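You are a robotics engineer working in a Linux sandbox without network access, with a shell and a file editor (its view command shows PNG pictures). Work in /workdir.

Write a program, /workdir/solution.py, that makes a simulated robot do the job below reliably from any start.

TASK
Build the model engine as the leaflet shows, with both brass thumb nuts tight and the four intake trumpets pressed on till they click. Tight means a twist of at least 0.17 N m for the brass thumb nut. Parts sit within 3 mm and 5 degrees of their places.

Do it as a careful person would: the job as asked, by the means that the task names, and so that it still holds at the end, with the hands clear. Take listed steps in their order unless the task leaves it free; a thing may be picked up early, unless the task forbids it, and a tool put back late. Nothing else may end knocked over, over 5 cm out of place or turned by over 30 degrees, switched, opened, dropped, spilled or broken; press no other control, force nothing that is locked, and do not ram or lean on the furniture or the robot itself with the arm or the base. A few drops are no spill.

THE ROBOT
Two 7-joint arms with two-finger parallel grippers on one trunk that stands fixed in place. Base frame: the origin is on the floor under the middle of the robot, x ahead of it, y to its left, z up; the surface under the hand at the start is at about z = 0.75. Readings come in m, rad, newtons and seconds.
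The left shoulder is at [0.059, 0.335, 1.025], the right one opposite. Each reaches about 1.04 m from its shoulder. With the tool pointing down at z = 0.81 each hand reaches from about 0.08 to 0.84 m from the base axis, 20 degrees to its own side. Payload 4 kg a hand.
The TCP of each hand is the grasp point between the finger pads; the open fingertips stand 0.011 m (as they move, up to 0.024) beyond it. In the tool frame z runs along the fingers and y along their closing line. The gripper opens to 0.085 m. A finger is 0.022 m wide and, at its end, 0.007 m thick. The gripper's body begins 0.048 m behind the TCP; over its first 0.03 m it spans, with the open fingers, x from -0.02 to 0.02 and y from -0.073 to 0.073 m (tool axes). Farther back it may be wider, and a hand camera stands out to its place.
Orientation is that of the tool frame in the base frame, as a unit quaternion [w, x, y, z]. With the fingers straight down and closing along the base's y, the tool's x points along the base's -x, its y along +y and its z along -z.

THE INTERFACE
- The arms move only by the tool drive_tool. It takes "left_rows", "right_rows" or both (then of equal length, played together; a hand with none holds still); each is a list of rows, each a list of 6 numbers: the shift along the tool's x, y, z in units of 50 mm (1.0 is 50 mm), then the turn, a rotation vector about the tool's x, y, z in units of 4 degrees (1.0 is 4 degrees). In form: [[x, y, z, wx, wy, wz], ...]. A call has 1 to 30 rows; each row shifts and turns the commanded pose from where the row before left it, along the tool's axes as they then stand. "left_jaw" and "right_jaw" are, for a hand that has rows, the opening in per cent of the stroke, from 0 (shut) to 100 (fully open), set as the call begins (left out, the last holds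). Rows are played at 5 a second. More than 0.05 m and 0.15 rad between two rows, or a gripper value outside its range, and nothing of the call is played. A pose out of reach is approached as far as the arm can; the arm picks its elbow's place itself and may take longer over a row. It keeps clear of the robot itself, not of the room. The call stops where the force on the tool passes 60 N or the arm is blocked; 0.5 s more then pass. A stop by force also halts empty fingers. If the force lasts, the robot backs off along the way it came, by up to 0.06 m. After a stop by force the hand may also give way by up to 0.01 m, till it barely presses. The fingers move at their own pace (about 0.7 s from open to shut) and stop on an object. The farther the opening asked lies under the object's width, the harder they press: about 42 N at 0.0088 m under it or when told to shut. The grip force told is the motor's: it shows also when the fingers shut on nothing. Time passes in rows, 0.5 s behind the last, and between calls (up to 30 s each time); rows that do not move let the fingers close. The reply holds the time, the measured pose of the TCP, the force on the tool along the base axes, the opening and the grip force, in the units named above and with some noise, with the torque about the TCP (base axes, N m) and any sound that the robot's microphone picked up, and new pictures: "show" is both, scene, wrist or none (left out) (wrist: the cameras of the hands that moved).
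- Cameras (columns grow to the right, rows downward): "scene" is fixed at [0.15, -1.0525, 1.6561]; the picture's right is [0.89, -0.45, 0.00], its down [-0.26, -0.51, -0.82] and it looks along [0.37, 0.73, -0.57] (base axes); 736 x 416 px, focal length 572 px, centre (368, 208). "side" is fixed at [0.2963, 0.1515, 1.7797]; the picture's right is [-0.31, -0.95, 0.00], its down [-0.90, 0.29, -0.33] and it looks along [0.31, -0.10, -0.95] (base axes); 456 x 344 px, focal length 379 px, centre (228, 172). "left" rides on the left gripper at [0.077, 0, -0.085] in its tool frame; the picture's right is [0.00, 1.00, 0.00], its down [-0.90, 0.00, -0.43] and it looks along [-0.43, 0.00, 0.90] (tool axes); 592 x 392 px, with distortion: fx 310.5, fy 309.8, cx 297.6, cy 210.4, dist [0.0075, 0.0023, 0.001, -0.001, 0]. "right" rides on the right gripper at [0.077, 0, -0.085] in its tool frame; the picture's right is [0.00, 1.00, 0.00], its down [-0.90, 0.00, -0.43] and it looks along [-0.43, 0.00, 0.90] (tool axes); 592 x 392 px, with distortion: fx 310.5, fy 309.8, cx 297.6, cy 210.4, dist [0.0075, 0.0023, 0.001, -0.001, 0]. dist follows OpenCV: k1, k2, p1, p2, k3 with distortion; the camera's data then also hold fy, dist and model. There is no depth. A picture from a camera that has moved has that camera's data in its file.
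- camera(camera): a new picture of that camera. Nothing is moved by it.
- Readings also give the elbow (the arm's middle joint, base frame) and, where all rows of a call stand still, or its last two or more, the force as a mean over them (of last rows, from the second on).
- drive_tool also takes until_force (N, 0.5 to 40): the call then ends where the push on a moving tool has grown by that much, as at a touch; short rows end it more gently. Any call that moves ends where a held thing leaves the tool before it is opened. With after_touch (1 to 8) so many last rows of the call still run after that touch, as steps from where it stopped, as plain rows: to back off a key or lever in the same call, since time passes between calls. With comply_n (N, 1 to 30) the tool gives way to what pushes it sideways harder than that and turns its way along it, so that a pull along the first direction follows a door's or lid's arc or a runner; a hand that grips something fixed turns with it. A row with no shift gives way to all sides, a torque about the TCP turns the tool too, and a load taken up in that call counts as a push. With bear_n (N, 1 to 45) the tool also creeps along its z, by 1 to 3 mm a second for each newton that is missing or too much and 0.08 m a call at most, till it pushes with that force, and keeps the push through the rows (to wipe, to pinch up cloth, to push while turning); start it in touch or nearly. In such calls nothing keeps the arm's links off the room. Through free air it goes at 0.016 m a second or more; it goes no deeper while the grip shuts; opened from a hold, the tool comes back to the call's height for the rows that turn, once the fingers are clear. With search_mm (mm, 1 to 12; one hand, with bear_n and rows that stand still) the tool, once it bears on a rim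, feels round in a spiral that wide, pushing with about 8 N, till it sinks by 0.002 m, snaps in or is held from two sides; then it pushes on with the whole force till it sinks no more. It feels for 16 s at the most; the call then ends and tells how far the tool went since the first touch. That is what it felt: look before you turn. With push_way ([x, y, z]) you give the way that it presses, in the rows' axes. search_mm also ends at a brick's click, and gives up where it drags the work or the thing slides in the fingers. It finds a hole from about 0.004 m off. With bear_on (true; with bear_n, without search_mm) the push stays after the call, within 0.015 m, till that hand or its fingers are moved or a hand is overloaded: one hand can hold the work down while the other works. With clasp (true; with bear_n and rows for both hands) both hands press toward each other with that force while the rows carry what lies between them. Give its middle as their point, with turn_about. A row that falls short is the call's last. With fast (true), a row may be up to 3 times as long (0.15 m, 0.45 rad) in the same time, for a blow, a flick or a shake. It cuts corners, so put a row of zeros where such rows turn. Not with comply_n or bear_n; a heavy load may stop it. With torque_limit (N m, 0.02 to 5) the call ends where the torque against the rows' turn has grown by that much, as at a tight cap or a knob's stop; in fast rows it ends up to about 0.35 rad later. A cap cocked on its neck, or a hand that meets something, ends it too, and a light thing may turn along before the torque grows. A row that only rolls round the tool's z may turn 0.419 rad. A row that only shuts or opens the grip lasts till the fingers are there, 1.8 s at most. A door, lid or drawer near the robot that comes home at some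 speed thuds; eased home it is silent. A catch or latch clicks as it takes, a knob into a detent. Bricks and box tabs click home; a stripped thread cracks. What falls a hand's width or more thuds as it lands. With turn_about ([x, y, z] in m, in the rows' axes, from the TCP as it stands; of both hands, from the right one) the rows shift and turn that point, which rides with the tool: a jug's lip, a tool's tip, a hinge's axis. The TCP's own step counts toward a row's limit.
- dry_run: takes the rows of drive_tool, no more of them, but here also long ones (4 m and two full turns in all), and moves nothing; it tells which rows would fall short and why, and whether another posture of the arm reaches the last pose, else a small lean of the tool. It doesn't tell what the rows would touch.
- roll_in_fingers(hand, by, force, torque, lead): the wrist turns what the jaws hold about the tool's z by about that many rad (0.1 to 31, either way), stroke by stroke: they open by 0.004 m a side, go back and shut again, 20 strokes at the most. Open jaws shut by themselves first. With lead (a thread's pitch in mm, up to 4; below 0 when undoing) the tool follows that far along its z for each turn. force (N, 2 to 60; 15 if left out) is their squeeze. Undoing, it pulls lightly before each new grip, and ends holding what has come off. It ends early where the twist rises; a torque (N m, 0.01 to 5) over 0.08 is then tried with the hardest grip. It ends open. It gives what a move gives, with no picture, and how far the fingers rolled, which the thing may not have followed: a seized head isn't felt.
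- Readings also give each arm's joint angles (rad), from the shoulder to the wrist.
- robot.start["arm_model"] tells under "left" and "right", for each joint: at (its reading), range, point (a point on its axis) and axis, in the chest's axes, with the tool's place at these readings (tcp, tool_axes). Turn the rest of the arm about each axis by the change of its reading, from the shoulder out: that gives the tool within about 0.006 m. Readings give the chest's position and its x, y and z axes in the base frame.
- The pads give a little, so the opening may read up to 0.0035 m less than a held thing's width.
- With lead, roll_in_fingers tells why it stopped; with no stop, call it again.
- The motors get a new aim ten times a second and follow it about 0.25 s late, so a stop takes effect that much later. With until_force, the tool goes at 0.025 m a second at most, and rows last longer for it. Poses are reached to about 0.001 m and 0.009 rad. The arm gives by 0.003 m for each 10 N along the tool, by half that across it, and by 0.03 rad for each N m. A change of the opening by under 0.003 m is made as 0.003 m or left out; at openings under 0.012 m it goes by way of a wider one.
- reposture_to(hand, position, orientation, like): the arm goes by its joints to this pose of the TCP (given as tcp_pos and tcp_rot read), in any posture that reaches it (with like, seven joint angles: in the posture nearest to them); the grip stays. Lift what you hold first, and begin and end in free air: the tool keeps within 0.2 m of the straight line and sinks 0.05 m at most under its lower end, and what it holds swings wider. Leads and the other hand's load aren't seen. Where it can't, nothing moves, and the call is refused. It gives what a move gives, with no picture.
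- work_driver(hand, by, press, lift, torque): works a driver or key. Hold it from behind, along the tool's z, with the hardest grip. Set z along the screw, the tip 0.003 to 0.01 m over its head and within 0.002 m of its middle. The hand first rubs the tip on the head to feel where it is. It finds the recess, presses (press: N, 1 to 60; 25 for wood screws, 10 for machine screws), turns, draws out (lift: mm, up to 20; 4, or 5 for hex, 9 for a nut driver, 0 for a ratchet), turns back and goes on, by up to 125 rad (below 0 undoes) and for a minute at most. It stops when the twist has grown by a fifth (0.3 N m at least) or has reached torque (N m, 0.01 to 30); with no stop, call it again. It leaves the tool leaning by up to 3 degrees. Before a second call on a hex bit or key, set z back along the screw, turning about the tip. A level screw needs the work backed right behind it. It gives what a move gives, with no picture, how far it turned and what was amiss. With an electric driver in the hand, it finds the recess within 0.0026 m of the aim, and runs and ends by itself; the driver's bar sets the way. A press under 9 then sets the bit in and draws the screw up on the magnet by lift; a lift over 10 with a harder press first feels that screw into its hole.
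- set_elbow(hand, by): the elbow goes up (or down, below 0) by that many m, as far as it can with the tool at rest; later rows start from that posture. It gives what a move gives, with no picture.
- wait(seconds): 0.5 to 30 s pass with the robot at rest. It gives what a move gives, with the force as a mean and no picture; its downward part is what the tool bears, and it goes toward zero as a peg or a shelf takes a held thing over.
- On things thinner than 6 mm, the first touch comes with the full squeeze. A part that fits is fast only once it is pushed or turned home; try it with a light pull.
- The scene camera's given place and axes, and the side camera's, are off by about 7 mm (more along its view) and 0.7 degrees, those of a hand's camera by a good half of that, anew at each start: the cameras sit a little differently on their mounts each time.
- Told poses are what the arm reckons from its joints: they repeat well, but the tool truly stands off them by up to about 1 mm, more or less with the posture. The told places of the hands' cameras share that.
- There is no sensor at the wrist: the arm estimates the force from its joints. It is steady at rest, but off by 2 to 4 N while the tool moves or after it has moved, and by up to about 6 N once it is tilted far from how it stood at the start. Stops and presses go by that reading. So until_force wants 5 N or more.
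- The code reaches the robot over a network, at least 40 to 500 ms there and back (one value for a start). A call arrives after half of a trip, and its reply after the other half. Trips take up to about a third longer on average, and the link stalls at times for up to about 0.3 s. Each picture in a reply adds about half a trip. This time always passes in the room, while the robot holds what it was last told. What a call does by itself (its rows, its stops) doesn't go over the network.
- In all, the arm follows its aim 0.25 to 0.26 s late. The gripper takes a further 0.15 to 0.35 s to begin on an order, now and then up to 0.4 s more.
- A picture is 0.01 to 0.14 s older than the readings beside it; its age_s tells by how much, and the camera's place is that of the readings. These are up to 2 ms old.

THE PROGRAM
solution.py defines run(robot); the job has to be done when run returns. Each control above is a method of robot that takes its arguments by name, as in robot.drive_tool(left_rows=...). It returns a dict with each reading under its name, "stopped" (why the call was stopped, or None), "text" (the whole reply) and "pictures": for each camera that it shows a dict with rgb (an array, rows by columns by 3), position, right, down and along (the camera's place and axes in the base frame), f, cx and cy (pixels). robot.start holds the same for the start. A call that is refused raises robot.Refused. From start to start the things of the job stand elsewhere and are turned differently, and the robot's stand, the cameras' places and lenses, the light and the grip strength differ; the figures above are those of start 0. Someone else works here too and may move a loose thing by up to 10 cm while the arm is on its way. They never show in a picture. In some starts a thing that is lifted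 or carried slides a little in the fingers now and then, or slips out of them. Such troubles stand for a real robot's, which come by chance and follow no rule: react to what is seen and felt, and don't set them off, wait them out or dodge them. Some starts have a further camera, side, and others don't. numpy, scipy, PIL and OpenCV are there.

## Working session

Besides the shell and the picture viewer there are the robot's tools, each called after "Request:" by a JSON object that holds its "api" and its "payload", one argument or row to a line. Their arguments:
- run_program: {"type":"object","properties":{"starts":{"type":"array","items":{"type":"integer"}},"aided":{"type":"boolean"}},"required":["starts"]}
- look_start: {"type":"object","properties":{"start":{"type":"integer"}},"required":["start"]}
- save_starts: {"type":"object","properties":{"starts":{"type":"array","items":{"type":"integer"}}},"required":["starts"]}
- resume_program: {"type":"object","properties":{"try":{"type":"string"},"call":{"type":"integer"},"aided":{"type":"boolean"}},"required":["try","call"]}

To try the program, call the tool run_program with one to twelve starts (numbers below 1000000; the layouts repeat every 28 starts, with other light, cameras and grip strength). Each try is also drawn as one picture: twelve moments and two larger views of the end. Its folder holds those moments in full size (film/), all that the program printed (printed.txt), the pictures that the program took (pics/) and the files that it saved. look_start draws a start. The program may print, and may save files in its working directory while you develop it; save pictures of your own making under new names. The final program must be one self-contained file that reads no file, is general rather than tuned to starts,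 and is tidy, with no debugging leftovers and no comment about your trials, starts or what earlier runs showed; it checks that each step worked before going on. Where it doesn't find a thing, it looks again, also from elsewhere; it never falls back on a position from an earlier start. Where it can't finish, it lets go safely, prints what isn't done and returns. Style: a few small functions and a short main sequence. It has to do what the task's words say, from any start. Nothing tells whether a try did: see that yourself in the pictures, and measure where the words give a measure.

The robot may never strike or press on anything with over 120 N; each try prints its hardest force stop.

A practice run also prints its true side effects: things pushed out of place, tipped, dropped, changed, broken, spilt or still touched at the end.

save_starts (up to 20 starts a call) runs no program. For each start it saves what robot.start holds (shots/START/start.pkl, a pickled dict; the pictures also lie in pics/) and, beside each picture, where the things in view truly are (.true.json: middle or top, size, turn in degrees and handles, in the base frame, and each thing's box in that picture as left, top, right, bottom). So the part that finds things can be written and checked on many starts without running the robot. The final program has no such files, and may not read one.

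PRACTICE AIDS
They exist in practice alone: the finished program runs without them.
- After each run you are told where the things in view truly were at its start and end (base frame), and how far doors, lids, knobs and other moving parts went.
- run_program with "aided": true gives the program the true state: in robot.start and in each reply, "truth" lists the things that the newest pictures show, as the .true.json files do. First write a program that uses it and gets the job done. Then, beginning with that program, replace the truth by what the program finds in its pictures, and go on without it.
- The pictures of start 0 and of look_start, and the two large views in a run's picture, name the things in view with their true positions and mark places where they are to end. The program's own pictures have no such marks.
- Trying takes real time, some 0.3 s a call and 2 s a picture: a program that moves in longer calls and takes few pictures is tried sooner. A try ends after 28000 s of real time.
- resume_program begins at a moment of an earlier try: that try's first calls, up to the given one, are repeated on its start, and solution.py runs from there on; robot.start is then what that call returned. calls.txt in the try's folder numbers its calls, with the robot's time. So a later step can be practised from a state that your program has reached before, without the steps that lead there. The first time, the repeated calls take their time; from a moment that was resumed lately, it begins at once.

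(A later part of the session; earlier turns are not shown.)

```bash
cd /workdir/dev; cat src/1_shapes.py src/2_vision.py
```

```text
"""Builds the model engine of the leaflet with two arms and their hand cameras.

Lengths are in mm and angles in degrees; a pose is a 4 x 4 matrix. Every part is found
by fitting a wire model of it to the edges in the hand cameras' pictures.
"""
from collections import Counter
from dataclasses import dataclass, field, replace
from functools import cached_property, lru_cache
from itertools import product

import cv2
import numpy as np
from numpy.linalg import inv, norm
from scipy.spatial import KDTree
from scipy.spatial.transform import Rotation

TABLE = 750.0
BENCH = (320, 940, -560, 560)  # x and y range in which parts are looked for
X, Y, Z = np.eye(3)
GREY, NOT_GREY, RED, GOLD = (0, 1), (0, 0), (1, 1), (2, 1)  # tints, and whether they are there


# ---------------------------------------------------------------- poses

def frame(x=0, y=0, z=0, yaw=0, pitch=0, roll=0):
    """The pose with this origin and these turns about z, y and x."""
    return rigid(Rotation.from_euler("ZYX", [yaw, pitch, roll], degrees=True), (x, y, z))


def rigid(rotation, origin):
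    pose = np.eye(4)
    pose[:3, :3], pose[:3, 3] = rotation.as_matrix(), origin
    return pose


def nudge(step):
    """The pose of a small step: three shifts and a rotation vector."""
    return rigid(Rotation.from_rotvec(step[3:], degrees=True), step[:3])


def as_step(pose):
    return np.r_[pose[:3, 3], Rotation.from_matrix(pose[:3, :3]).as_rotvec(degrees=True)]


def shifted(pose, by):
    return frame(*by) @ pose


def moved(pose, points):
    return np.asarray(points) @ pose[:3, :3].T + pose[:3, 3]


def heading(vector):
    return np.degrees(np.arctan2(vector[..., 1], vector[..., 0]))


def apart(a, b):
    return norm(a[:3, 3] - b[:3, 3])


# ---------------------------------------------------------------- wire models

class Shape:
    """Boxes and rods, with points along the edges that a camera sees of them."""

    def __init__(self, pitch=3.0, sheen=0.0):
        self.pitch = pitch
        self.sheen = sheen              # how much of its edges the glints on it drown
        self.solids = np.zeros((0, 9))  # centre, half size, 1 for each axis across a rod
        self.marks = np.zeros((0, 7))   # point, direction, radius if it is a rod's side
        self.probes = np.zeros((0, 5))  # point, which tint, whether it is there

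    def line(self, a, b, radius=0.0):
        a, way = np.array(a, float), np.subtract(b, a)
        count = max(2, round(norm(way) / self.pitch))
        points = a + np.outer((np.arange(count) + 0.5) / count, way)
        self.marks = np.r_[self.marks, np.c_[points, [[*way / norm(way), radius]] * count]]
        return self

    def outline(self, xs, ys, z):
        for x, y in zip(xs, ys):
            self.line((x, ys[0], z), (x, ys[1], z)).line((xs[0], y, z), (xs[1], y, z))
        return self

    def ring(self, centre, radius, axis=Z):
        count = max(12, round(8 * radius / self.pitch))
        angle = (np.arange(count)[:, None] + 0.5) * 2 * np.pi / count
        out = np.cos(angle) * np.roll(axis, 1) + np.sin(angle) * np.roll(axis, 2)
        marks = np.c_[centre + radius * out, np.cross(axis, out), np.zeros(count)]
        self.marks = np.r_[self.marks, marks]
        return self

    def solid(self, xs, ys, zs):
        spans = np.array([xs, ys, zs], float)
        self.solids = np.r_[self.solids, [[*spans.mean(1), *np.ptp(spans, axis=1) / 2, 0, 0, 0]]]
        return self

    def box(self, xs, ys, zs):
        for x, y in product(xs, ys):
            self.line((x, y, zs[0]), (x, y, zs[1]))
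        return self.solid(xs, ys, zs).outline(xs, ys, zs[0]).outline(xs, ys, zs[1])

    def rod(self, radius, span, axis=Z, at=(0, 0, 0), rims=(0, 1)):
        ends = at + np.outer(span, axis)
        half = radius * (1 - axis) + axis * np.ptp(span) / 2
        self.solids = np.r_[self.solids, [[*ends.mean(0), *half, *1 - axis]]]
        for rim in rims:
            self.ring(ends[rim], radius, axis)
        return self.line(*ends, radius).line(*ends, -radius)

    def paint(self, xs, ys, zs, colour):
        self.probes = np.r_[self.probes, [(*point, *colour) for point in product(xs, ys, zs)]]
        return self

    def joined(self, other, at=(0, 0, 0)):
        both = Shape()
        both.solids = np.r_[self.solids, other.solids + np.r_[at, np.zeros(6)]]
        both.marks, both.probes = np.r_[self.marks, other.marks + np.r_[at, np.zeros(4)]], self.probes
        return both

    def edges(self, eye):
        """Points and directions of the edges that are in sight from the eye."""
        points, ways, radius = self.marks[:, :3], self.marks[:, 3:6], self.marks[:, 6:]
        out = eye - points
        out -= ways * (out * ways).sum(1, keepdims=True)
        far = norm(out, axis=1, keepdims=True) + 1e-9
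        lean = np.clip(radius / far, -1, 1)
        points = points + radius * (out * lean + np.cross(ways, out) * np.sqrt(1 - lean ** 2)) / far
        seen = (abs(lean[:, 0]) < 0.9) & ~self.hides(points, eye)
        return points[seen], ways[seen]

    def hides(self, points, eye):
        """Whether the line from each point to the eye runs through a solid."""
        centre, half, across = np.split(self.solids, 3, axis=1)
        half = half - 0.3
        start, way = points[:, None] - centre, (eye - points)[:, None] + 1e-9
        first, last = (-half * np.sign(way) - start) / way, (half * np.sign(way) - start) / way
        a, b = (way ** 2 * across).sum(2) + 1e-12, (way * start * across).sum(2)
        c = (start ** 2 * across).sum(2) - (half * across).max(1) ** 2
        root, is_rod = np.sqrt(np.maximum(b * b - a * c, 0)), across.any(1)
        first = np.maximum(first.max(2), np.where(is_rod, (-b - root) / a, 0))
        last = np.minimum(last.min(2), np.where(is_rod, (-b + root) / a, 1))
        return (np.maximum(first, 0) < np.minimum(last, 1)).any(1)

    def gap(self, points):
        """About how far each point is from the solids; below 0 inside."""
        centre, half, across = np.split(self.solids, 3, axis=1)
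        off = abs(points[:, None] - centre)
        off = np.where(across, norm(off * across, axis=2, keepdims=True), off)
        return (off - half).max(2).min(1)

    @cached_property
    def skin(self):
        """Points spread over the solids' surfaces."""
        found = []
        for centre, half, across in self.solids.reshape(-1, 3, 3):
            steps = [np.linspace(-1, 1, 2 + int(min(h / 3, 1 + h / 8))) for h in half]
            unit = np.array([p for p in product(*steps) if np.abs(p).max() == 1])
            reach = np.maximum(norm(unit * across, axis=1, keepdims=True), 1)
            found.append(centre + half * np.where(across, unit / reach, unit))
        return np.vstack(found)


def both(size):
    return -size, size


STUDS = ((-68, 10), (68, -10))
CYLINDERS = (-42, -14, 14, 42)
SPIGOT_ROW = -29
DECK, BLOCK_TOP, HEAD_TOP, COVER_TOP, STUD_TOP = 43.7, 83.7, 103.7, 127.7, 139


def crankcase():
    shape = Shape(4).solid(both(102), both(48), (1, 15)).outline(both(102), both(48), 15)
    shape.outline(both(102), both(48), 2).outline(both(35), (-43, -33), 15.3)
    shape.outline(both(78), both(21), 15.3).outline(both(56), both(15), DECK)
    for side in both(1):
        shape.solid(both(78), (15 * side, 21 * side), (15, DECK))
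        shape.line((-78, 21 * side, DECK), (78, 21 * side, DECK))
        for end in both(1):
            shape.solid((56 * end, 78 * end), (4.2 * side, 21 * side), (15, DECK))
            shape.line((56 * end, 4.2 * side, DECK), (78 * end, 4.2 * side, DECK))
            shape.line((78 * end, 4.2 * side, DECK), (78 * end, 21 * side, DECK))
            shape.line((78 * end, 21 * side, 15), (78 * end, 21 * side, DECK))
    for x, y in STUDS:
        shape.rod(3, (DECK, STUD_TOP), at=(x, y, 0), rims=())
    shape.paint(range(-30, 31, 10), [38], [15], GREY).paint(range(-30, 31, 10), [-38], [15], NOT_GREY)
    return shape.paint(both(92), (-40, 0, 40), [15], GREY)


def drilled(shape, top):
    """Block, head and cover each have a hole for either stud."""
    for x, y in STUDS:
        shape.ring((x, y, top), 3.4)
    return shape


def block():
    shape = drilled(Shape().box(both(78), both(17.6), (0, 40)), 40)
    for x in CYLINDERS:
        shape.ring((x, 0, 40), 12.8)
    return shape.paint(both(68), both(8), [30], GREY).paint(both(28), both(12), [30], GREY)


def head():
    shape = drilled(Shape().box(both(78), both(17.6), (0, 20)), 20).box(both(55), (-39, -17.6), (8, 20))
    for x, side in product(both(26), both(1)):
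        shape.box((x - 3, x + 3), (3.8 * side, 9 * side), (20, 33))
    for x in CYLINDERS:
        shape.rod(5, (20, 26.5), at=(x, SPIGOT_ROW, 0), rims=(0,)).ring((x, SPIGOT_ROW, 27.5), 4)
    return shape.paint((-70, -40, 0, 40, 70), [0], [15], GREY).paint(CYLINDERS, [-30], [15], GREY)


def cover():
    shape = Shape().box(both(78), both(17), (0, 20.5)).solid(both(75), both(14), (20, 24))
    return drilled(shape, 24).paint(range(-70, 71, 28), both(12), [18], RED)


def crankshaft():
    shape = Shape(sheen=0.4).rod(3.9, (-80, -51), X, rims=()).rod(3.9, (51, 80), X, rims=())
    for x, side in product(CYLINDERS, both(6.5)):
        shape.rod(11.5, (x + side - 2.5, x + side + 2.5), X).paint([x + side], [0], [5], GREY)
        shape.paint([x + side], [3 * side], [0], NOT_GREY)
    shape.paint([84.5], (-8, 0, 8), [5], GREY).paint([-84], (-4, 0, 4), [2], GOLD)
    return shape.rod(16.9, (80.9, 88), X).rod(10, (-86.6, -81.1), X)


def camshaft():
    shape = Shape(2, sheen=0.6).rod(3, both(51), X)
    for x, side in product((7, 17.5, 34.5, 46), both(1)):
        shape.rod(5.3, (x * side - 3, x * side + 3), X).paint([x * side], both(1), [2], GREY)
    return shape.paint(range(-48, 49, 16), both(10), [0], NOT_GREY).paint(both(58), both(1), [0], NOT_GREY)


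def liner():
    shape = Shape(2).rod(9.9, (0, 25), rims=(0,)).rod(12, (25, 28), rims=(1,)).ring(28 * Z, 7.9)
    return shape.paint(both(7), both(7), [28], GREY)


def thumb_nut():
    shape = Shape(2).rod(12.4, (5, 14), rims=(0,)).ring(15 * Z, 11.85).ring(15 * Z, 3.2)
    return shape.paint(both(6), both(6), [13], GOLD)


def trumpet():
    shape = Shape(2).rod(9.1, (0, 3)).rod(7, (3, 34), rims=()).rod(10.8, (41, 42), rims=(1,))
    return shape.solid(both(6), both(6), (34, 41)).paint([0], both(4), (4, 15, 27, 38), GOLD)


def tip_depth(width):
    """How far the fingertips stand beyond the TCP at this opening."""
    return np.sqrt(57.5 ** 2 - (width / 2 - 5.5) ** 2) - 33


@lru_cache
def gripper_shape(width):
    """Fingers and gripper body, in the tool's frame."""
    shape, tip = Shape(), tip_depth(width)
    for side in both(1):
        for half, thick, near, far in ((11, 7.5, 0, 10), (11, 12, 10, 34), (15, 28, 34, 62)):
            shape.solid(both(half), (side * width / 2, side * (width / 2 + thick)), (tip - far, tip - near))
    return shape.solid(both(20), both(63 + width / 8), (-100, -48))


@lru_cache
def hand_shape(width):
    """The gripper with the camera and the wrist behind it."""
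    shape = Shape().solid((-62, 38), both(38), (-140, -76)).solid((62, 102), both(14), (-114, -78))
    return shape.solid((-46, 74), both(47), (-240, -140)).joined(gripper_shape(width))


def pad_edges(width):
    """The edges of the finger pads that the hand's own camera sees."""
    shape, tip = Shape(2), tip_depth(width)
    for side in both(1):
        y = side * width / 2
        shape.line((-11, y, tip - 34), (-11, y, tip - 4)).line((-8, y, tip), (8, y, tip))
        shape.line((11, y + 1.55 * side, tip - 32), (11, y + 1.55 * side, tip - 4))
        shape.line((10.4, y + side, tip - 0.6), (10.4, y + 6 * side, tip - 0.6))
    return shape


# ---------------------------------------------------------------- seeing

MOUNT = frame(77, 0, -84.3, pitch=-25.5) @ frame(yaw=90)  # a hand camera in its tool's frame
ON_TABLE = (20, 20, 0.3, 0.05, 0.05, 20)  # how far a fit may shift and turn a thing, per axis


def grain(image):
    """Edge directions as complex numbers of the doubled angle, of length near 1 on a clear edge."""
    shade = cv2.GaussianBlur(np.log(image + 15), (0, 0), 0.8)
    gx, gy = (cv2.Sobel(shade, -1, dx, 1 - dx, scale=1 / 8) for dx in (1, 0))
    xx, yy, xy = (cv2.transform(a * b, np.ones((1, 3))) for a, b in ((gx, gx), (gy, gy), (gx, gy)))
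    return (xx - yy + 2j * xy) / (xx + yy + 0.004)


class View:
    """One picture of a hand camera, with the place it was taken from."""

    def __init__(self, picture, hand):
        self.hand, self.width = hand, hand.width
        self.lens = np.array([[picture["f"], 0, picture["cx"]],
                              [0, picture.get("fy", picture["f"]), picture["cy"]], [0, 0, 1]])
        bent = np.array(picture.get("dist", np.zeros(5)), float)
        self.image = cv2.undistort(picture["rgb"].astype(np.float32), self.lens, bent)
        axes = np.c_[picture["right"], picture["down"], picture["along"]]
        self.tool = rigid(Rotation.from_matrix(axes), 1000 * np.array(picture["position"])) @ inv(MOUNT)
        self.blockers = [(gripper_shape(round(self.width - 2)), self.tool)]

    @property
    def camera(self):
        return self.tool @ self.hand.mount

    @cached_property
    def grain(self):
        return grain(self.image)

    @cached_property
    def hue(self):
        shade = np.log(self.image + 10)
        return cv2.transform(shade, np.array([[-1.0, 0, 1], [1, -1, 0], [0, 1, -1]]))

    @cached_property
    def tint(self):
        """How much greyer, redder and more golden than the wooden table each pixel is: 0 to 1."""
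        return np.clip((self.hue - self.hand.wood - 0.1) / 0.22, 0, 1).astype(np.float32)

    def pixels(self, points):
        """Where points of the camera's frame show."""
        return points[..., :2] / np.maximum(points[..., 2:], 1) * self.lens.diagonal()[:2] + self.lens[:2, 2]

    def shows(self, points, others=()):
        """Which points of the base frame lie in the picture with nothing in front of them."""
        spots = self.pixels(moved(inv(self.camera), points))
        seen = ((spots > 6) & (spots < np.subtract(self.image.shape[1::-1], 7))).all(1)
        for shape, pose in [*self.blockers, *others]:
            back = inv(pose)
            seen[seen] = ~shape.hides(moved(back, points[seen]), moved(back, self.camera[:3, 3]))
        return seen

    def edges(self, shape, pose, others=()):
        points, ways = shape.edges(moved(inv(pose), self.camera[:3, 3]))
        seen = self.shows(moved(pose, points), others)
        return points[seen], ways[seen]

    def trace(self, edges, pose):
        """The pixels of model edges and the unit vectors across them."""
        to_camera = inv(self.camera) @ pose
        spots = self.pixels(moved(to_camera, edges[0]))
        along = self.pixels(moved(to_camera, edges[0] + 0.1 * edges[1])) - spots
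        return spots, along[:, ::-1] * (1, -1) / (norm(along, axis=1, keepdims=True) + 1e-9)

    def sample(self, spots, image=None):
        spots = spots.astype(np.float32)
        return cv2.remap(self.image if image is None else image, spots[..., 0], spots[..., 1],
                         cv2.INTER_CUBIC, borderMode=cv2.BORDER_REPLICATE)

    def agreement(self, edges, pose):
        """For each model edge point, how well the picture's edges run along it: -1 to 1."""
        spots, across = self.trace(edges, pose)
        column, row = np.clip(np.rint(spots), 0, np.subtract(self.image.shape[1::-1], 1)).astype(int).T
        return (self.grain[row, column] * (across @ (1, -1j)) ** 2).real

    def miscolour(self, shape, pose, others=()):
        """For each of the model's colour probes in sight, how wrong the picture's tint is: 0 to 1."""
        points, (which, wanted) = moved(pose, shape.probes[:, :3]), shape.probes[:, 3:].T
        tints = self.sample(self.pixels(moved(inv(self.camera), points))[None], self.tint)[0]
        return abs(which.astype(int).choose(tints.T) - wanted)[self.shows(points, others)]

    def measure(self, edges, pose, reach):
        """Pixels from each model edge point to the picture's edge, their weights, and
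        how each point's pixel follows a step of the thing."""
        spots, across = self.trace(edges, pose)
        steps = np.arange(-reach - 1, reach + 1.1, 0.5)
        strip = spots[:, None] + steps[:, None] * across[:, None]
        colour = sum(self.sample(strip + k * across[:, None, ::-1] * (1, -1)) for k in (-1, 0, 1)) / 3
        slope = norm(colour[:, 2:] - colour[:, :-2], axis=2)
        peaks = (slope[:, 1:-1] >= slope[:, :-2]) & (slope[:, 1:-1] > slope[:, 2:])
        liking = peaks * np.sqrt(slope[:, 1:-1]) * np.exp(-(steps[2:-2] / reach) ** 2)
        best, rows = liking.argmax(1), np.arange(len(spots))
        before, peak, after = (slope[rows, best + k] for k in range(3))
        miss = steps[best + 2] + 0.25 * (before - after) / np.minimum(before - 2 * peak + after, -1e-6)
        weight = peaks.any(1) * np.clip((peak - 3) / 17, 0, 1)
        to_camera = inv(self.camera) @ pose
        points, gain = moved(to_camera, edges[0]), across * self.lens.diagonal()[:2]
        pull = np.c_[gain, -(gain * points[:, :2]).sum(1) / points[:, 2]] / points[:, 2:] @ to_camera[:3, :3]
        return np.where(weight > 0, miss, 0), weight, np.c_[pull, np.radians(np.cross(edges[0], pull))]


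def solve(miss, weight, slopes, reach, stiffness, drift):
    """The step that best explains the misses, outliers aside, against a spring to the first guess."""
    step = np.zeros(len(stiffness))
    for _ in range(6):
        trust = weight / (1 + ((miss - slopes @ step) / (0.2 * reach)) ** 2) / 4
        firmness = slopes.T @ (trust[:, None] * slopes) + stiffness
        step = np.linalg.solve(firmness, slopes.T @ (trust * miss) - stiffness @ drift)
    return step


def sightings(shape, pose, views, others=()):
    found = [(view, view.edges(shape, pose, others)) for view in views]
    return [(view, edges) for view, edges in found if len(edges[0]) > 5]


def rating(shape, agreement, miscolour):
    return (agreement + shape.sheen) * np.clip(1.3 - 1.3 * miscolour / shape.probes[:, 4].mean(), 0, 1)


def likeness(shape, pose, views, others=()):
    """How well the pictures' edges bear out a thing at this pose: about 0 for not at all, 1 at best."""
    lines = [view.agreement(edges, pose) for view, edges in sightings(shape, pose, views, others)]
    return np.concatenate(lines + [np.zeros(10)]).mean()


def match(shape, pose, views, others=()):
    """The same by edges and colour together, for a thing on the table."""
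    wrong = [view.miscolour(shape, pose, others) for view in views]
    return rating(shape, likeness(shape, pose, views, others), np.concatenate(wrong + [[1]]).mean())


def fit(shape, guess, views, play=ON_TABLE, others=(), axes=None, reaches=(9, 5, 3, 2, 2)):
    """The pose near the guess at which the model's edges lie on the pictures'.
    The play is about the given axes; without them, about the guess's own."""
    pose = guess
    basis = np.kron(np.eye(2), np.eye(3) if axes is None else guess[:3, :3].T @ axes[:3, :3])
    stiffness = basis @ np.diag(np.power(play, -2.0)) @ basis.T
    for turn, reach in enumerate(reaches):
        if turn in (0, 2):
            seen = sightings(shape, pose, views, others)
        if not seen:
            break
        parts = map(np.concatenate, zip(*[view.measure(edges, pose, reach) for view, edges in seen]))
        pose = pose @ nudge(solve(*parts, reach, stiffness, as_step(inv(guess) @ pose)))
    return pose


def best_fit(shape, guesses, views, play, others=(), axes=None, lead=0.12):
    """The likeness and pose of the best fit from these guesses, of which the first has a lead."""
    poses = [fit(shape, guess, views, play, others, axes) for guess in guesses]
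    scores = np.array([likeness(shape, pose, views, others) for pose in poses])
    best = np.argmax(scores + lead * (np.arange(len(poses)) == 0))
    return scores[best], poses[best]


def calibrate(hand, views, shape=None, pose=None, reaches=(3, 2, 2, 2)):
    """Fits the camera's mount to the hand's own fingers and, if given, to a thing on the table."""
    stiffness = np.diag(np.power([20.0, 20, 20, 2, 2, 2, 20, 20, 3, 0.1, 0.1, 20], -2))
    for reach in reaches:
        rows = []
        for view in views:
            marks = pad_edges(view.width).marks
            targets = [((marks[:, :3], marks[:, 3:6]), view.tool, 0)]
            targets += [(edges, pose, 1) for _, edges in sightings(shape, pose, [view])] if shape else []
            for edges, place, is_free in targets:
                miss, weight, slopes = view.measure(edges, place, reach)
                link = inv(view.camera) @ place
                pull, twist = slopes[:, :3] @ link[:3, :3].T, slopes[:, 3:] @ link[:3, :3].T
                twist = twist + np.radians(np.cross(link[:3, 3], pull))
                rows.append((miss, weight, np.c_[-pull, -twist, is_free * slopes]))
        drift = np.r_[as_step(inv(MOUNT) @ hand.mount), np.zeros(6)]
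        step = solve(*map(np.concatenate, zip(*rows)), reach, stiffness, drift)
        hand.mount = hand.mount @ nudge(step[:6])
        pose = pose @ nudge(step[6:]) if shape else None
    return pose


def find_mount(hand, views):
    """A first calibration from the fingers alone, wherever the camera sits on its mount."""
    pads = [(view, np.split(pad_edges(view.width).marks[::2, :6], 2, axis=1)) for view in views]

    def fitness(mount):
        hand.mount = mount
        return np.mean([view.agreement(edges, view.tool).mean() for view, edges in pads])

    def refined(mount):
        hand.mount = mount
        calibrate(hand, views, reaches=(6, 4, 3, 2, 2))
        return hand.mount

    shifts = product(np.arange(-10, 10.1, 1.25), np.arange(-10, 10.1, 2.5), np.arange(-12, 12.1, 4))
    mounts = sorted((MOUNT @ frame(*shift) for shift in shifts), key=fitness)
    hand.mount = max(map(refined, mounts[-8:]), key=fitness)


def flattened(image, warp, size):
    return cv2.warpPerspective(image, warp, size, flags=cv2.WARP_INVERSE_MAP | cv2.INTER_LINEAR)


class PlanView:
    """Several views laid over each other at any height, to search a stretch of the table."""
    CELL, LAYER, WAYS, RIM = 1.5, 5, 8, 80

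    def __init__(self, views, area, others=()):
        self.views, self.others, self.corner = views, others, np.array(area[::2], float)
        self.size = tuple(int(np.ptp(span) / self.CELL) for span in (area[:2], area[2:]))
        self.layers = {}

    @cached_property
    def masks(self):
        """For each view, a small picture of how much each pixel counts."""
        masks = []
        for view in self.views:
            columns, rows = np.meshgrid(*(np.arange(0, n, 4) for n in view.image.shape[1::-1]))
            rays = np.c_[columns.ravel(), rows.ravel(), np.ones(rows.size)] @ inv(view.lens).T
            fall = np.maximum(-rays @ view.camera[2, :3], 0.01)
            on_table = moved(view.camera, rays * ((view.camera[2, 3] - TABLE) / fall)[:, None])
            free = view.shows(on_table, self.others).reshape(rows.shape)
            steep = (fall / norm(rays, axis=1)).reshape(rows.shape)
            masks.append((cv2.erode(free.astype(np.uint8), np.ones((3, 3))) * steep ** 2).astype(np.float32))
        return masks

    def layer(self, index):
        """Maps of what lies at this height: one for each edge direction, then the tints."""
        if index not in self.layers:
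            total = np.zeros((*self.size[::-1], 6), np.float32)
            plane = np.array([[self.CELL, 0, self.corner[0]], [0, self.CELL, self.corner[1]],
                              [0, 0, TABLE + index * self.LAYER], [0, 0, 1]])
            for view, mask in zip(self.views, self.masks):
                warp = view.lens @ inv(view.camera)[:3] @ plane
                weight = flattened(mask, np.diag([0.25, 0.25, 1]) @ warp, self.size)
                x, y, w, h = cv2.boundingRect((weight > 0).astype(np.uint8))
                if w > 4 and h > 4:
                    warp = warp @ [[1, 0, x], [0, 1, y], [0, 0, 1]]
                    lines, tint = grain(flattened(view.image, warp, (w, h))), flattened(view.tint, warp, (w, h))
                    maps = np.dstack([lines.real, lines.imag, tint, np.ones((h, w), np.float32)])
                    total[y:y + h, x:x + w] += maps * weight[y:y + h, x:x + w, None]
            real, imaginary, *tints = np.moveaxis(total[..., :5] / (total[..., 5:] + 0.1), 2, 0)
            angles = np.arange(self.WAYS, dtype=np.float32) * 2 * np.pi / self.WAYS
            maps = [real * np.cos(angle) + imaginary * np.sin(angle) for angle in angles] + tints
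            self.layers[index] = [np.pad(one, self.RIM) for one in maps]
        return self.layers[index]

    def under(self, point, which):
        """One of the maps, shifted so that each cell holds what lies at this offset from it."""
        x, y = np.rint(point[:2] / self.CELL).astype(int) + self.RIM
        return self.layer(round(point[2] / self.LAYER))[which][y:y + self.size[1], x:x + self.size[0]]

    def search(self, shape, lie, yaws, count):
        """The likeliest poses of a thing that lies so on the table, turned by one of the yaws."""
        points, ways = shape.edges(moved(inv(lie), 1e4 * Z))
        level = np.flatnonzero((abs(ways @ lie[2, :3]) < 0.5) & (moved(lie, points)[:, 2] > 4))
        level = level[np.linspace(0, len(level) - 1, min(len(level), 90)).astype(int)]
        best, best_yaw = np.zeros(self.size[::-1], np.float32), np.zeros(self.size[::-1])
        for yaw in yaws:
            pose, lines, wrong = frame(yaw=yaw) @ lie, np.zeros_like(best), np.zeros_like(best)
            for point, way in zip(moved(pose, points[level]), ways[level] @ pose[:3, :3].T):
                lines += self.under(point, round((heading(way) + 90) * self.WAYS / 180) % self.WAYS)
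            for point, (which, wanted) in zip(moved(pose, shape.probes[:, :3]), shape.probes[:, 3:]):
                wrong += abs(self.under(point, self.WAYS + int(which)) - int(wanted))
            score = rating(shape, lines / len(level), wrong / len(shape.probes))
            best_yaw[score > best] = yaw
            best = np.maximum(best, score)
        peaks = np.argwhere((best > 0) & (best == cv2.dilate(best, np.ones((7, 7)))))
        peaks = peaks[np.argsort(-best[tuple(peaks.T)])[:count]]
        return [frame(*self.corner + self.CELL * peak[::-1], TABLE, best_yaw[tuple(peak)]) @ lie for peak in peaks]

    def clutter(self):
        """Points on whatever else is on the table: other kits, the wooden rest and the leaning leaflets."""
        def maps(index):
            return [one[self.RIM:-self.RIM, self.RIM:-self.RIM] for one in self.layer(index)[self.WAYS:]]

        def points(mask, z):
            return np.c_[self.corner + 4 * self.CELL * np.argwhere(mask[::4, ::4])[:, ::-1], np.full(mask[::4, ::4].sum(), z)]

        found, filled = [], True
        for index in range(10):
            filled &= cv2.blur(np.max(maps(index), axis=0), (3, 3)) > 0.7
            found.append(points(filled, TABLE + index * self.LAYER))
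        found = [layer[layer[:, 0] < 770] for layer in found]
        grey, other = maps(0)[0], cv2.blur(np.max(maps(0), axis=0), (41, 21))
        edge = cv2.blur(np.roll(grey, -3, 1) - np.roll(grey, 3, 1), (1, 31))
        feet = points((edge > 0.45) & (np.roll(other, -22, 1) > 0.55), TABLE)
        found += [feet[feet[:, 0] > 750] + (0.53 * z, 0, z) for z in range(0, 260, 15)]
        return np.vstack(found)
```

```bash
cd /workdir/dev; cat src/3_parts.py src/4_hands.py src/5_plan.py
```

```text
# ---------------------------------------------------------------- the parts

DOWN = frame(pitch=180)  # fingers down, camera on the robot's side


@dataclass(eq=False)
class Grip:
    held: np.ndarray  # the part's pose in the tool's frame
    width: float
    final: bool       # whether the part can be fitted to the engine in this grip


@dataclass(eq=False)
class Lie:
    """A way in which a part may rest on the table."""
    pose: np.ndarray
    yaws: range
    play: tuple = ON_TABLE


@dataclass(eq=False)
class Kind:
    """A kind of part: its model, and how it may lie and be taken."""
    name: str
    shape: Shape
    lies: list                                 # the first is the handiest
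    grips: list = field(default_factory=list)
    twins: list = field(default_factory=list)  # turns that leave it as it is
    rocks: list = field(default_factory=list)  # leans that the closing fingers may give it


@dataclass(eq=False)
class Part:
    kind: Kind
    lie: Lie
    pose: np.ndarray


@dataclass(eq=False)
class Step:
    """One part's way onto the engine, in the crankcase's frame."""
    kind: Kind
    seat: tuple
    level: float      # the height that the fingertips have to stay above
    entry: float      # the part's height just before it meets what guides it
    aside: float = 0  # how far off to look from, if the part hides its seat


def turned(pose, step, play=ON_TABLE, ends=(0, 180)):
    return [Lie(pose, range(end, end + 180, step), play) for end in ends]


def grips(tips, floor, width, tilts, final, lie=np.eye(4)):
    """Grips from above on a part that lies so, tilted about the closing line by each of the tilts.
    The fingertips are at tips, or as much higher as keeps their corners above the floor."""
    found = []
    for tilt, yaw in product(tilts, (0, 180)):
        height = max(tips[2], floor + 11 * abs(np.sin(np.radians(tilt))))
        tool = frame(*tips[:2], height, pitch=tilt) @ frame(yaw=yaw) @ DOWN @ frame(z=-tip_depth(width))
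        found.append(Grip(inv(tool) @ lie, width, abs(tilt) <= final))
    return found


def rocking(y, z):
    return [frame(y=y, z=z, roll=roll) @ frame(y=-y, z=-z) for roll in both(10)]


SLOPING = (20, 20, 8, 0.01, 8, 20)  # a shaft lies on the table, on a wooden rest or half on each
STANDING = [Lie(frame(), range(1), ON_TABLE[:5] + (0.01,))]
TOPPLED = frame(-21, 0, 9.2, pitch=87.5)
TILTS = (0, -10, 10, -20, 20, -30, 30)
FLIPS = [frame(), frame(yaw=180)]
ROLLS = [frame(roll=roll) for roll in TILTS]
SPINS = [frame(yaw=yaw) for yaw in range(0, 360, 15)]

CRANKCASE = Kind("crankcase", crankcase(), turned(frame(), 3))
BLOCK = Kind("cylinder block", block(), turned(frame(), 3, ends=[0]),
             grips((0, 0, 12), 4, 35.6, TILTS, 20), FLIPS, rocking(0, 25))
HEAD = Kind("cylinder head", head(), turned(frame(), 3),
            grips((0, -10.7, 4), 2, 57, TILTS, 20), [frame()], rocking(-10.7, 14))
COVER = Kind("cam cover", cover(), turned(frame(), 3, ends=[0]),
             grips((0, 0, 10), 9, 35, TILTS, 20), FLIPS, rocking(0, 17))
CRANKSHAFT = Kind("crankshaft", crankshaft(),
                  turned(frame(z=13.5, pitch=-2.4), 3, SLOPING) + turned(frame(z=24), 3, SLOPING),
                  grips((14, 0, -5), -8, 23.5, TILTS, 10), ROLLS)
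CAMSHAFT = Kind("camshaft", camshaft(),
                turned(frame(z=6.5), 4, SLOPING, [0]) + turned(frame(z=17), 4, SLOPING, [0]),
                grips((0, 0, -4), -4, 12, TILTS, 10), [flip @ roll for flip in FLIPS for roll in ROLLS])
LINER = Kind("cylinder liner", liner(), STANDING, grips((0, 0, 20), 2, 24, TILTS, 20), SPINS)
NUT = Kind("thumb nut", thumb_nut(), STANDING, grips((0, 0, 3), 2, 25, TILTS, 0), SPINS)
TRUMPET = Kind("intake trumpet", trumpet(), STANDING + turned(TOPPLED, 10),
               grips((0, 0, 32), 2, 22, TILTS, 0)
               + grips((-7, 0, 2), 2, 14.2, (35, 45, 55), 0, TOPPLED)
               + grips((-3, 0, 2), 2, 14.2, TILTS, -1, TOPPLED), SPINS)
KINDS = (CRANKCASE, BLOCK, COVER, HEAD, CRANKSHAFT, CAMSHAFT, TRUMPET, LINER, NUT)

OVER_STUDS = STUD_TOP + 5
STEPS = [Step(CRANKSHAFT, (0, 0, 39), DECK, DECK + 20),
         Step(BLOCK, (0, 0, DECK), DECK, OVER_STUDS, 50),
         *[Step(LINER, (x, 0, BLOCK_TOP - 28), BLOCK_TOP, BLOCK_TOP + 6) for x in CYLINDERS],
         Step(HEAD, (0, 0, BLOCK_TOP), BLOCK_TOP, OVER_STUDS, 55),
         Step(CAMSHAFT, (0, 0, HEAD_TOP + 9.3), HEAD_TOP, HEAD_TOP + 22, 45),
         Step(COVER, (0, 0, HEAD_TOP), HEAD_TOP, OVER_STUDS, 50),
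         *[Step(NUT, (x, y, COVER_TOP), COVER_TOP, OVER_STUDS) for x, y in STUDS],
         *[Step(TRUMPET, (x, SPIGOT_ROW, HEAD_TOP), HEAD_TOP, COVER_TOP + 4) for x in CYLINDERS]]


def candidates(kind, shape, plan, count):
    """(match, part) for the places where the views seem to show this kind of part, best first."""
    found = []
    for lie in kind.lies:
        for guess in plan.search(shape, lie.pose, lie.yaws, 2 * count + 1):
            pose = fit(shape, guess, plan.views, lie.play, plan.others, guess @ inv(lie.pose), (5, 3, 2, 2))
            found.append((match(shape, pose, plan.views, plan.others), Part(kind, lie, pose)))
    return sorted(found, key=lambda entry: -entry[0])


# ---------------------------------------------------------------- moving

CRUISE = TABLE + 230  # the TCP's height on the way, clear of the studs with any part in hand
WRIST = 309           # from the TCP back to the wrist's middle
ROLL = (-330, 3)      # how far the wrist's last joint can roll the tool


class Trouble(Exception):
    """A step did not go as it should."""


def upward(tool):
    """The way nearest to straight up in which the fingers slide off what they straddle."""
    way = Z - tool[:3, 1] * tool[2, 1]
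    return way / norm(way)


def backed(tool, by):
    return shifted(tool, by * upward(tool))


class Hand:
    """One arm with its gripper and camera."""

    def __init__(self, robot, name):
        self.robot, self.name, self.side = robot, name, 1 if name == "right" else -1
        self.shoulder = np.array([59, -330 * self.side, 1025])
        self.rest = frame(330, -450 * self.side, 1030, -60 * self.side) @ DOWN
        self.mount, self.wood = MOUNT, np.zeros(3)
        self.skew = np.eye(4)         # the camera's reckoning of the tool against the arm's
        self.part = self.grip = None  # what it holds, and how
        self.clicked = False
        self.note(robot.start)
        self.aim = self.pose

    def note(self, reply):
        """Takes in a reply's readings, and its picture if there is one."""
        read = {key[len(self.name) + 1:]: value for key, value in reply.items() if key.startswith(self.name)}
        told = rigid(Rotation.from_quat(np.roll(read["tcp_rot"], -1)), 1000 * np.array(read["tcp_pos"]))
        self.width, self.roll = 1000 * read["gripper_width"], np.degrees(read["joint angles"][6]) - 160
        picture = (reply.get("pictures") or {}).get(self.name)
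        if picture:
            self.view = View(picture, self)
            self.skew = inv(told) @ self.view.tool
        self.pose, self.reply, self.push = told @ self.skew, reply, read["wrist_force"][2]
        self.clicked |= any(sound in reply["text"] for sound in ("snap", "click"))

    def bearing(self, poses):
        return heading(poses[..., :3, 3] - self.shoulder)

    def roll_at(self, poses, near=np.mean(ROLL)):
        """The tool's roll at these poses, counted as the wrist's last joint does."""
        x, z = poses[..., :3, 0], poses[..., :3, 2]
        roll = self.side * (heading(-x - z * x[..., 2:] / (1.0001 - z[..., 2:])) - self.bearing(poses))
        return (roll - near + 180) % 360 + near - 180

    def strain(self, poses):
        """How hard these poses are for the arm: near 0 if easy, infinite if out of its range."""
        z = poses[..., :3, 2]
        out, roll = poses[..., :3, 3] - WRIST * z - self.shoulder, self.roll_at(poses)
        far = norm(out, axis=-1)
        inward = np.maximum(0, -(z * out)[..., :2].sum(-1) / norm(out[..., :2], axis=-1))
        cramped = np.maximum(0, far - 660) + np.maximum(0, 200 - out[..., 0])
        cost = cramped / 15 + far / 400 + 4 * inward + 2 * (1 + z[..., 2]) + abs(roll + 110) / 200
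        in_range = (280 < far) & (far < 728) & (ROLL[0] < roll) & (roll < ROLL[1]) & (z[..., 2] < -0.45)
        return np.where(in_range, cost, np.inf)

    def route(self, *stops, pace=(48, 7.2)):
        """Poses at most a pace apart (mm, degrees) from the present aim through the stops."""
        def posture(pose, roll):
            lean = Rotation.align_vectors([pose[:3, 2]], [-Z])[0].as_rotvec(degrees=True)
            return np.r_[pose[:3, 3], lean[:2], self.bearing(pose) + self.side * roll]

        poses, a = [], posture(self.aim, self.roll_at(self.aim, self.roll))
        for b in [posture(stop, self.roll_at(stop)) for stop in stops]:
            count = int(max(norm((b - a)[:3]) / pace[0], norm((b - a)[3:]) / pace[1])) + 1
            for x, y, z, *lean, yaw in np.linspace(a, b, count + 1)[1:]:
                poses.append(nudge([x, y, z, *lean, 0]) @ frame(yaw=yaw) @ DOWN)
            a = b
        return poses

    def line(self, by, pace=40):
        """Poses that shift the aim straight by so much."""
        count = int(norm(by) / pace) + 1
        return [shifted(self.aim, np.multiply(by, (k + 1) / count)) for k in range(count)]

    def high(self, pose):
        """The pose lifted to cruising height, and drawn in as far as reach and leaflets ask."""
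        pose = shifted(pose, (min(0, 730 - pose[0, 3]), 0, max(0, CRUISE - pose[2, 3])))
        out = moved(pose, -WRIST * Z) - self.shoulder
        spare = min(1, np.sqrt(max(710 ** 2 - out[2] ** 2, 0)) / norm(out[:2]))
        return shifted(pose, (spare - 1) * out * (1, 1, 0))

    def rows(self, poses):
        steps = [as_step(inv(a) @ b) for a, b in zip([self.aim, *poses], poses)]
        return {self.name + "_rows": (np.array(steps) / [50, 50, 50, 4, 4, 4]).tolist()}

    def can_follow(self, *stops):
        poses = self.route(*stops, pace=(500, 60))
        return len(poses) <= 30 and "fall short" not in self.robot.dry_run(**self.rows(poses))["text"]

    def order(self, poses, opening=None):
        """The arguments of a drive through the poses."""
        order, self.aim = self.rows(poses), poses[-1]
        if opening is not None:
            order[self.name + "_jaw"] = float(np.clip(opening / 0.853, 0, 100))
        return order

    def drive(self, poses, opening=None, look=False, **options):
        """Plays the poses, with a picture at the end if asked; returns why that was stopped, if it was."""
        poses = poses + poses[-1:] * look
        for first in range(0, len(poses), 30):
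            show = "wrist" if look and first + 30 >= len(poses) else "none"
            self.note(self.robot.drive_tool(**self.order(poses[first:first + 30], opening), show=show, **options))
            if self.reply["stopped"]:
                self.aim = self.pose
                return self.reply["stopped"]

    def go(self, *stops, **options):
        """Moves through free air."""
        stopped = self.drive(self.route(*stops), **options)
        if stopped or apart(self.aim, self.pose) > 8:
            self.aim = self.pose
            raise Trouble(f"the {self.name} hand did not get where it was sent")

    def travel(self, pose, **options):
        self.go(self.high(self.pose), self.high(pose), pose, **options)

    def park(self):
        if apart(self.pose, self.rest) > 20:
            self.travel(self.rest)

    def settle(self, pose, within=0.5):
        """Corrects small misses, which the joints' friction leaves, until the tool is at the pose."""
        for _ in range(4):
            miss = as_step(inv(self.pose) @ pose)
            if norm(np.r_[pose[:3, :3] @ miss[:3] * (1, 1, 0.5), miss[3:] * 1.2]) < within:
                break
            count = int(max(norm(miss[:3]) / 40, norm(miss[3:]) / 7)) + 1
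            self.drive([self.aim @ nudge(miss * (k + 1) / count) for k in range(count)])

    def lower(self, height, force=12, way=Z):
        """Goes down to this height of the TCP or till it meets that force; returns how far above it ends."""
        self.drive(self.line(way * (height - self.pose[2, 3]) / way[2], 8), until_force=force)
        return self.pose[2, 3] - height

    def rise(self, by, **options):
        self.drive(self.line(by * upward(self.aim), 20), **options)

    def jaws(self, opening):
        self.drive([self.aim], opening)

    def ease(self):
        """Takes off the push with which the tool bears on something."""
        if self.pose[2, 3] > self.aim[2, 3] + 1.5:
            self.drive(self.line((self.pose[2, 3] - self.aim[2, 3]) * Z))

    def check_hold(self):
        """Raises Trouble if the fingers have closed on less than the part."""
        if self.part and self.width < self.grip.width - 5:
            name, self.part = self.part.kind.name, None
            raise Trouble(f"the {name} slipped out of the fingers")


# ---------------------------------------------------------------- planning

SPARE = 13    # how much wider than a part the fingers open to take it
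REGRIP = 15   # the cost of putting a part down to take it anew


@dataclass(eq=False)
class Plan:
    """A way to take a part and bring it somewhere."""
    cost: float
    hand: Hand
    grip: Grip
    part: Part
    turn: np.ndarray  # from the part as it lies to the part as it is gripped
    goal: np.ndarray
    lie: Lie = None   # how it is put down, if the goal is not its seat

    @property
    def pick(self):
        return self.part.pose @ self.turn @ inv(self.grip.held)

    @property
    def place(self):
        return self.goal @ inv(self.grip.held)


def crowding(hand, tool, shape, cloud):
    """A cost for how near the hand comes to the cloud's points on its way down to this pose."""
    above, gap = backed(tool, 60), 99
    between = shifted(above, (hand.high(above) - above)[:3, 3] / 2)
    for pose in (tool, backed(tool, 20), above, between):
        points = moved(inv(pose), cloud)
        gap = shape.gap(points[(abs(points - (20, 0, -100)) < (100, 95, 145)).all(1)]).min(initial=gap)
    return min(max(12 - gap, 0) ** 2 / 25, 20) + 20 * (gap < 1)


def effort(hand, tools, width, cloud, extra=0):
    """The cost of coming down to the easiest of these poses, and which one that is."""
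    shape, best = hand_shape(round(width)), (np.inf, 0)
    room = tools[:, 2, :3] @ shape.skin.T + tools[:, 2, 3:] - np.where(shape.skin[:, 2] > -40, 0.5, 10)
    costs = hand.strain(tools) + 0.3 * np.minimum(hand.strain(shifted(tools, 60 * Z)), 50) + extra
    costs[room.min(1) < TABLE] = np.inf
    for index in np.argsort(costs)[:12]:
        if costs[index] < best[0] - 0.3:
            near = cloud[norm(cloud[:, :2] - tools[index, :2, 3], axis=1) < 240]
            best = min(best, (costs[index] + crowding(hand, tools[index], shape, near), index))
    return best


def short_of_seat(step, grip, seat):
    """How far above its seat a part is let go, so that the fingertips stay clear of the engine."""
    tips = moved(seat @ inv(grip.held), gripper_shape(round(grip.width)).skin)
    return max(0, step.level + 1.2 - tips[:, 2].min())


def ways_to_take(hands, part, cloud):
    """(cost, hand, grip, turn) for each hand and grip in which the part can be taken."""
    kind = part.kind
    turns = np.array(kind.twins + [twin @ rock for twin in kind.twins for rock in kind.rocks])
    extra = 4 * (np.arange(len(turns)) >= len(kind.twins))
    for hand, grip in product(hands, kind.grips):
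        cost, index = effort(hand, part.pose @ turns @ inv(grip.held), grip.width + SPARE, cloud, extra)
        if cost < np.inf:
            yield cost, hand, grip, turns[index]


def clear_places(kind, lie, cloud):
    """For several yaws, the best free place within both hands' reach to put a part down so."""
    spots = np.array([(x, y) for x in range(360, 561, 20) for y in range(-260, 261, 20) if x + abs(y) / 2 < 600])
    tree, places = KDTree(cloud[:, :2]), []
    for yaw in (180, 135, 225, 90, 270)[:len(lie.yaws)]:
        pose = frame(z=TABLE, yaw=yaw) @ lie.pose
        room = tree.query(spots[:, None] + moved(pose, kind.shape.skin[::5])[:, :2])[0].min(1)
        best = np.argmax(np.minimum(room, 75) - 0.1 * norm(spots - (470, 0), axis=1))
        places += [shifted(pose, (*spots[best], 0))] * int(room[best] > 15)
    return places


def transfers(takes, goals, put, lie=None, extra=0):
    """Plans that join each way of taking a part with the easiest of the goals."""
    put = lru_cache(put)
    plans = [Plan(cost + put(hand, grip)[0] + extra, hand, grip, part, turn, goals[put(hand, grip)[1]], lie)
             for part, cost, hand, grip, turn in takes]
    return [plan for plan in plans if plan.cost < np.inf]
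```

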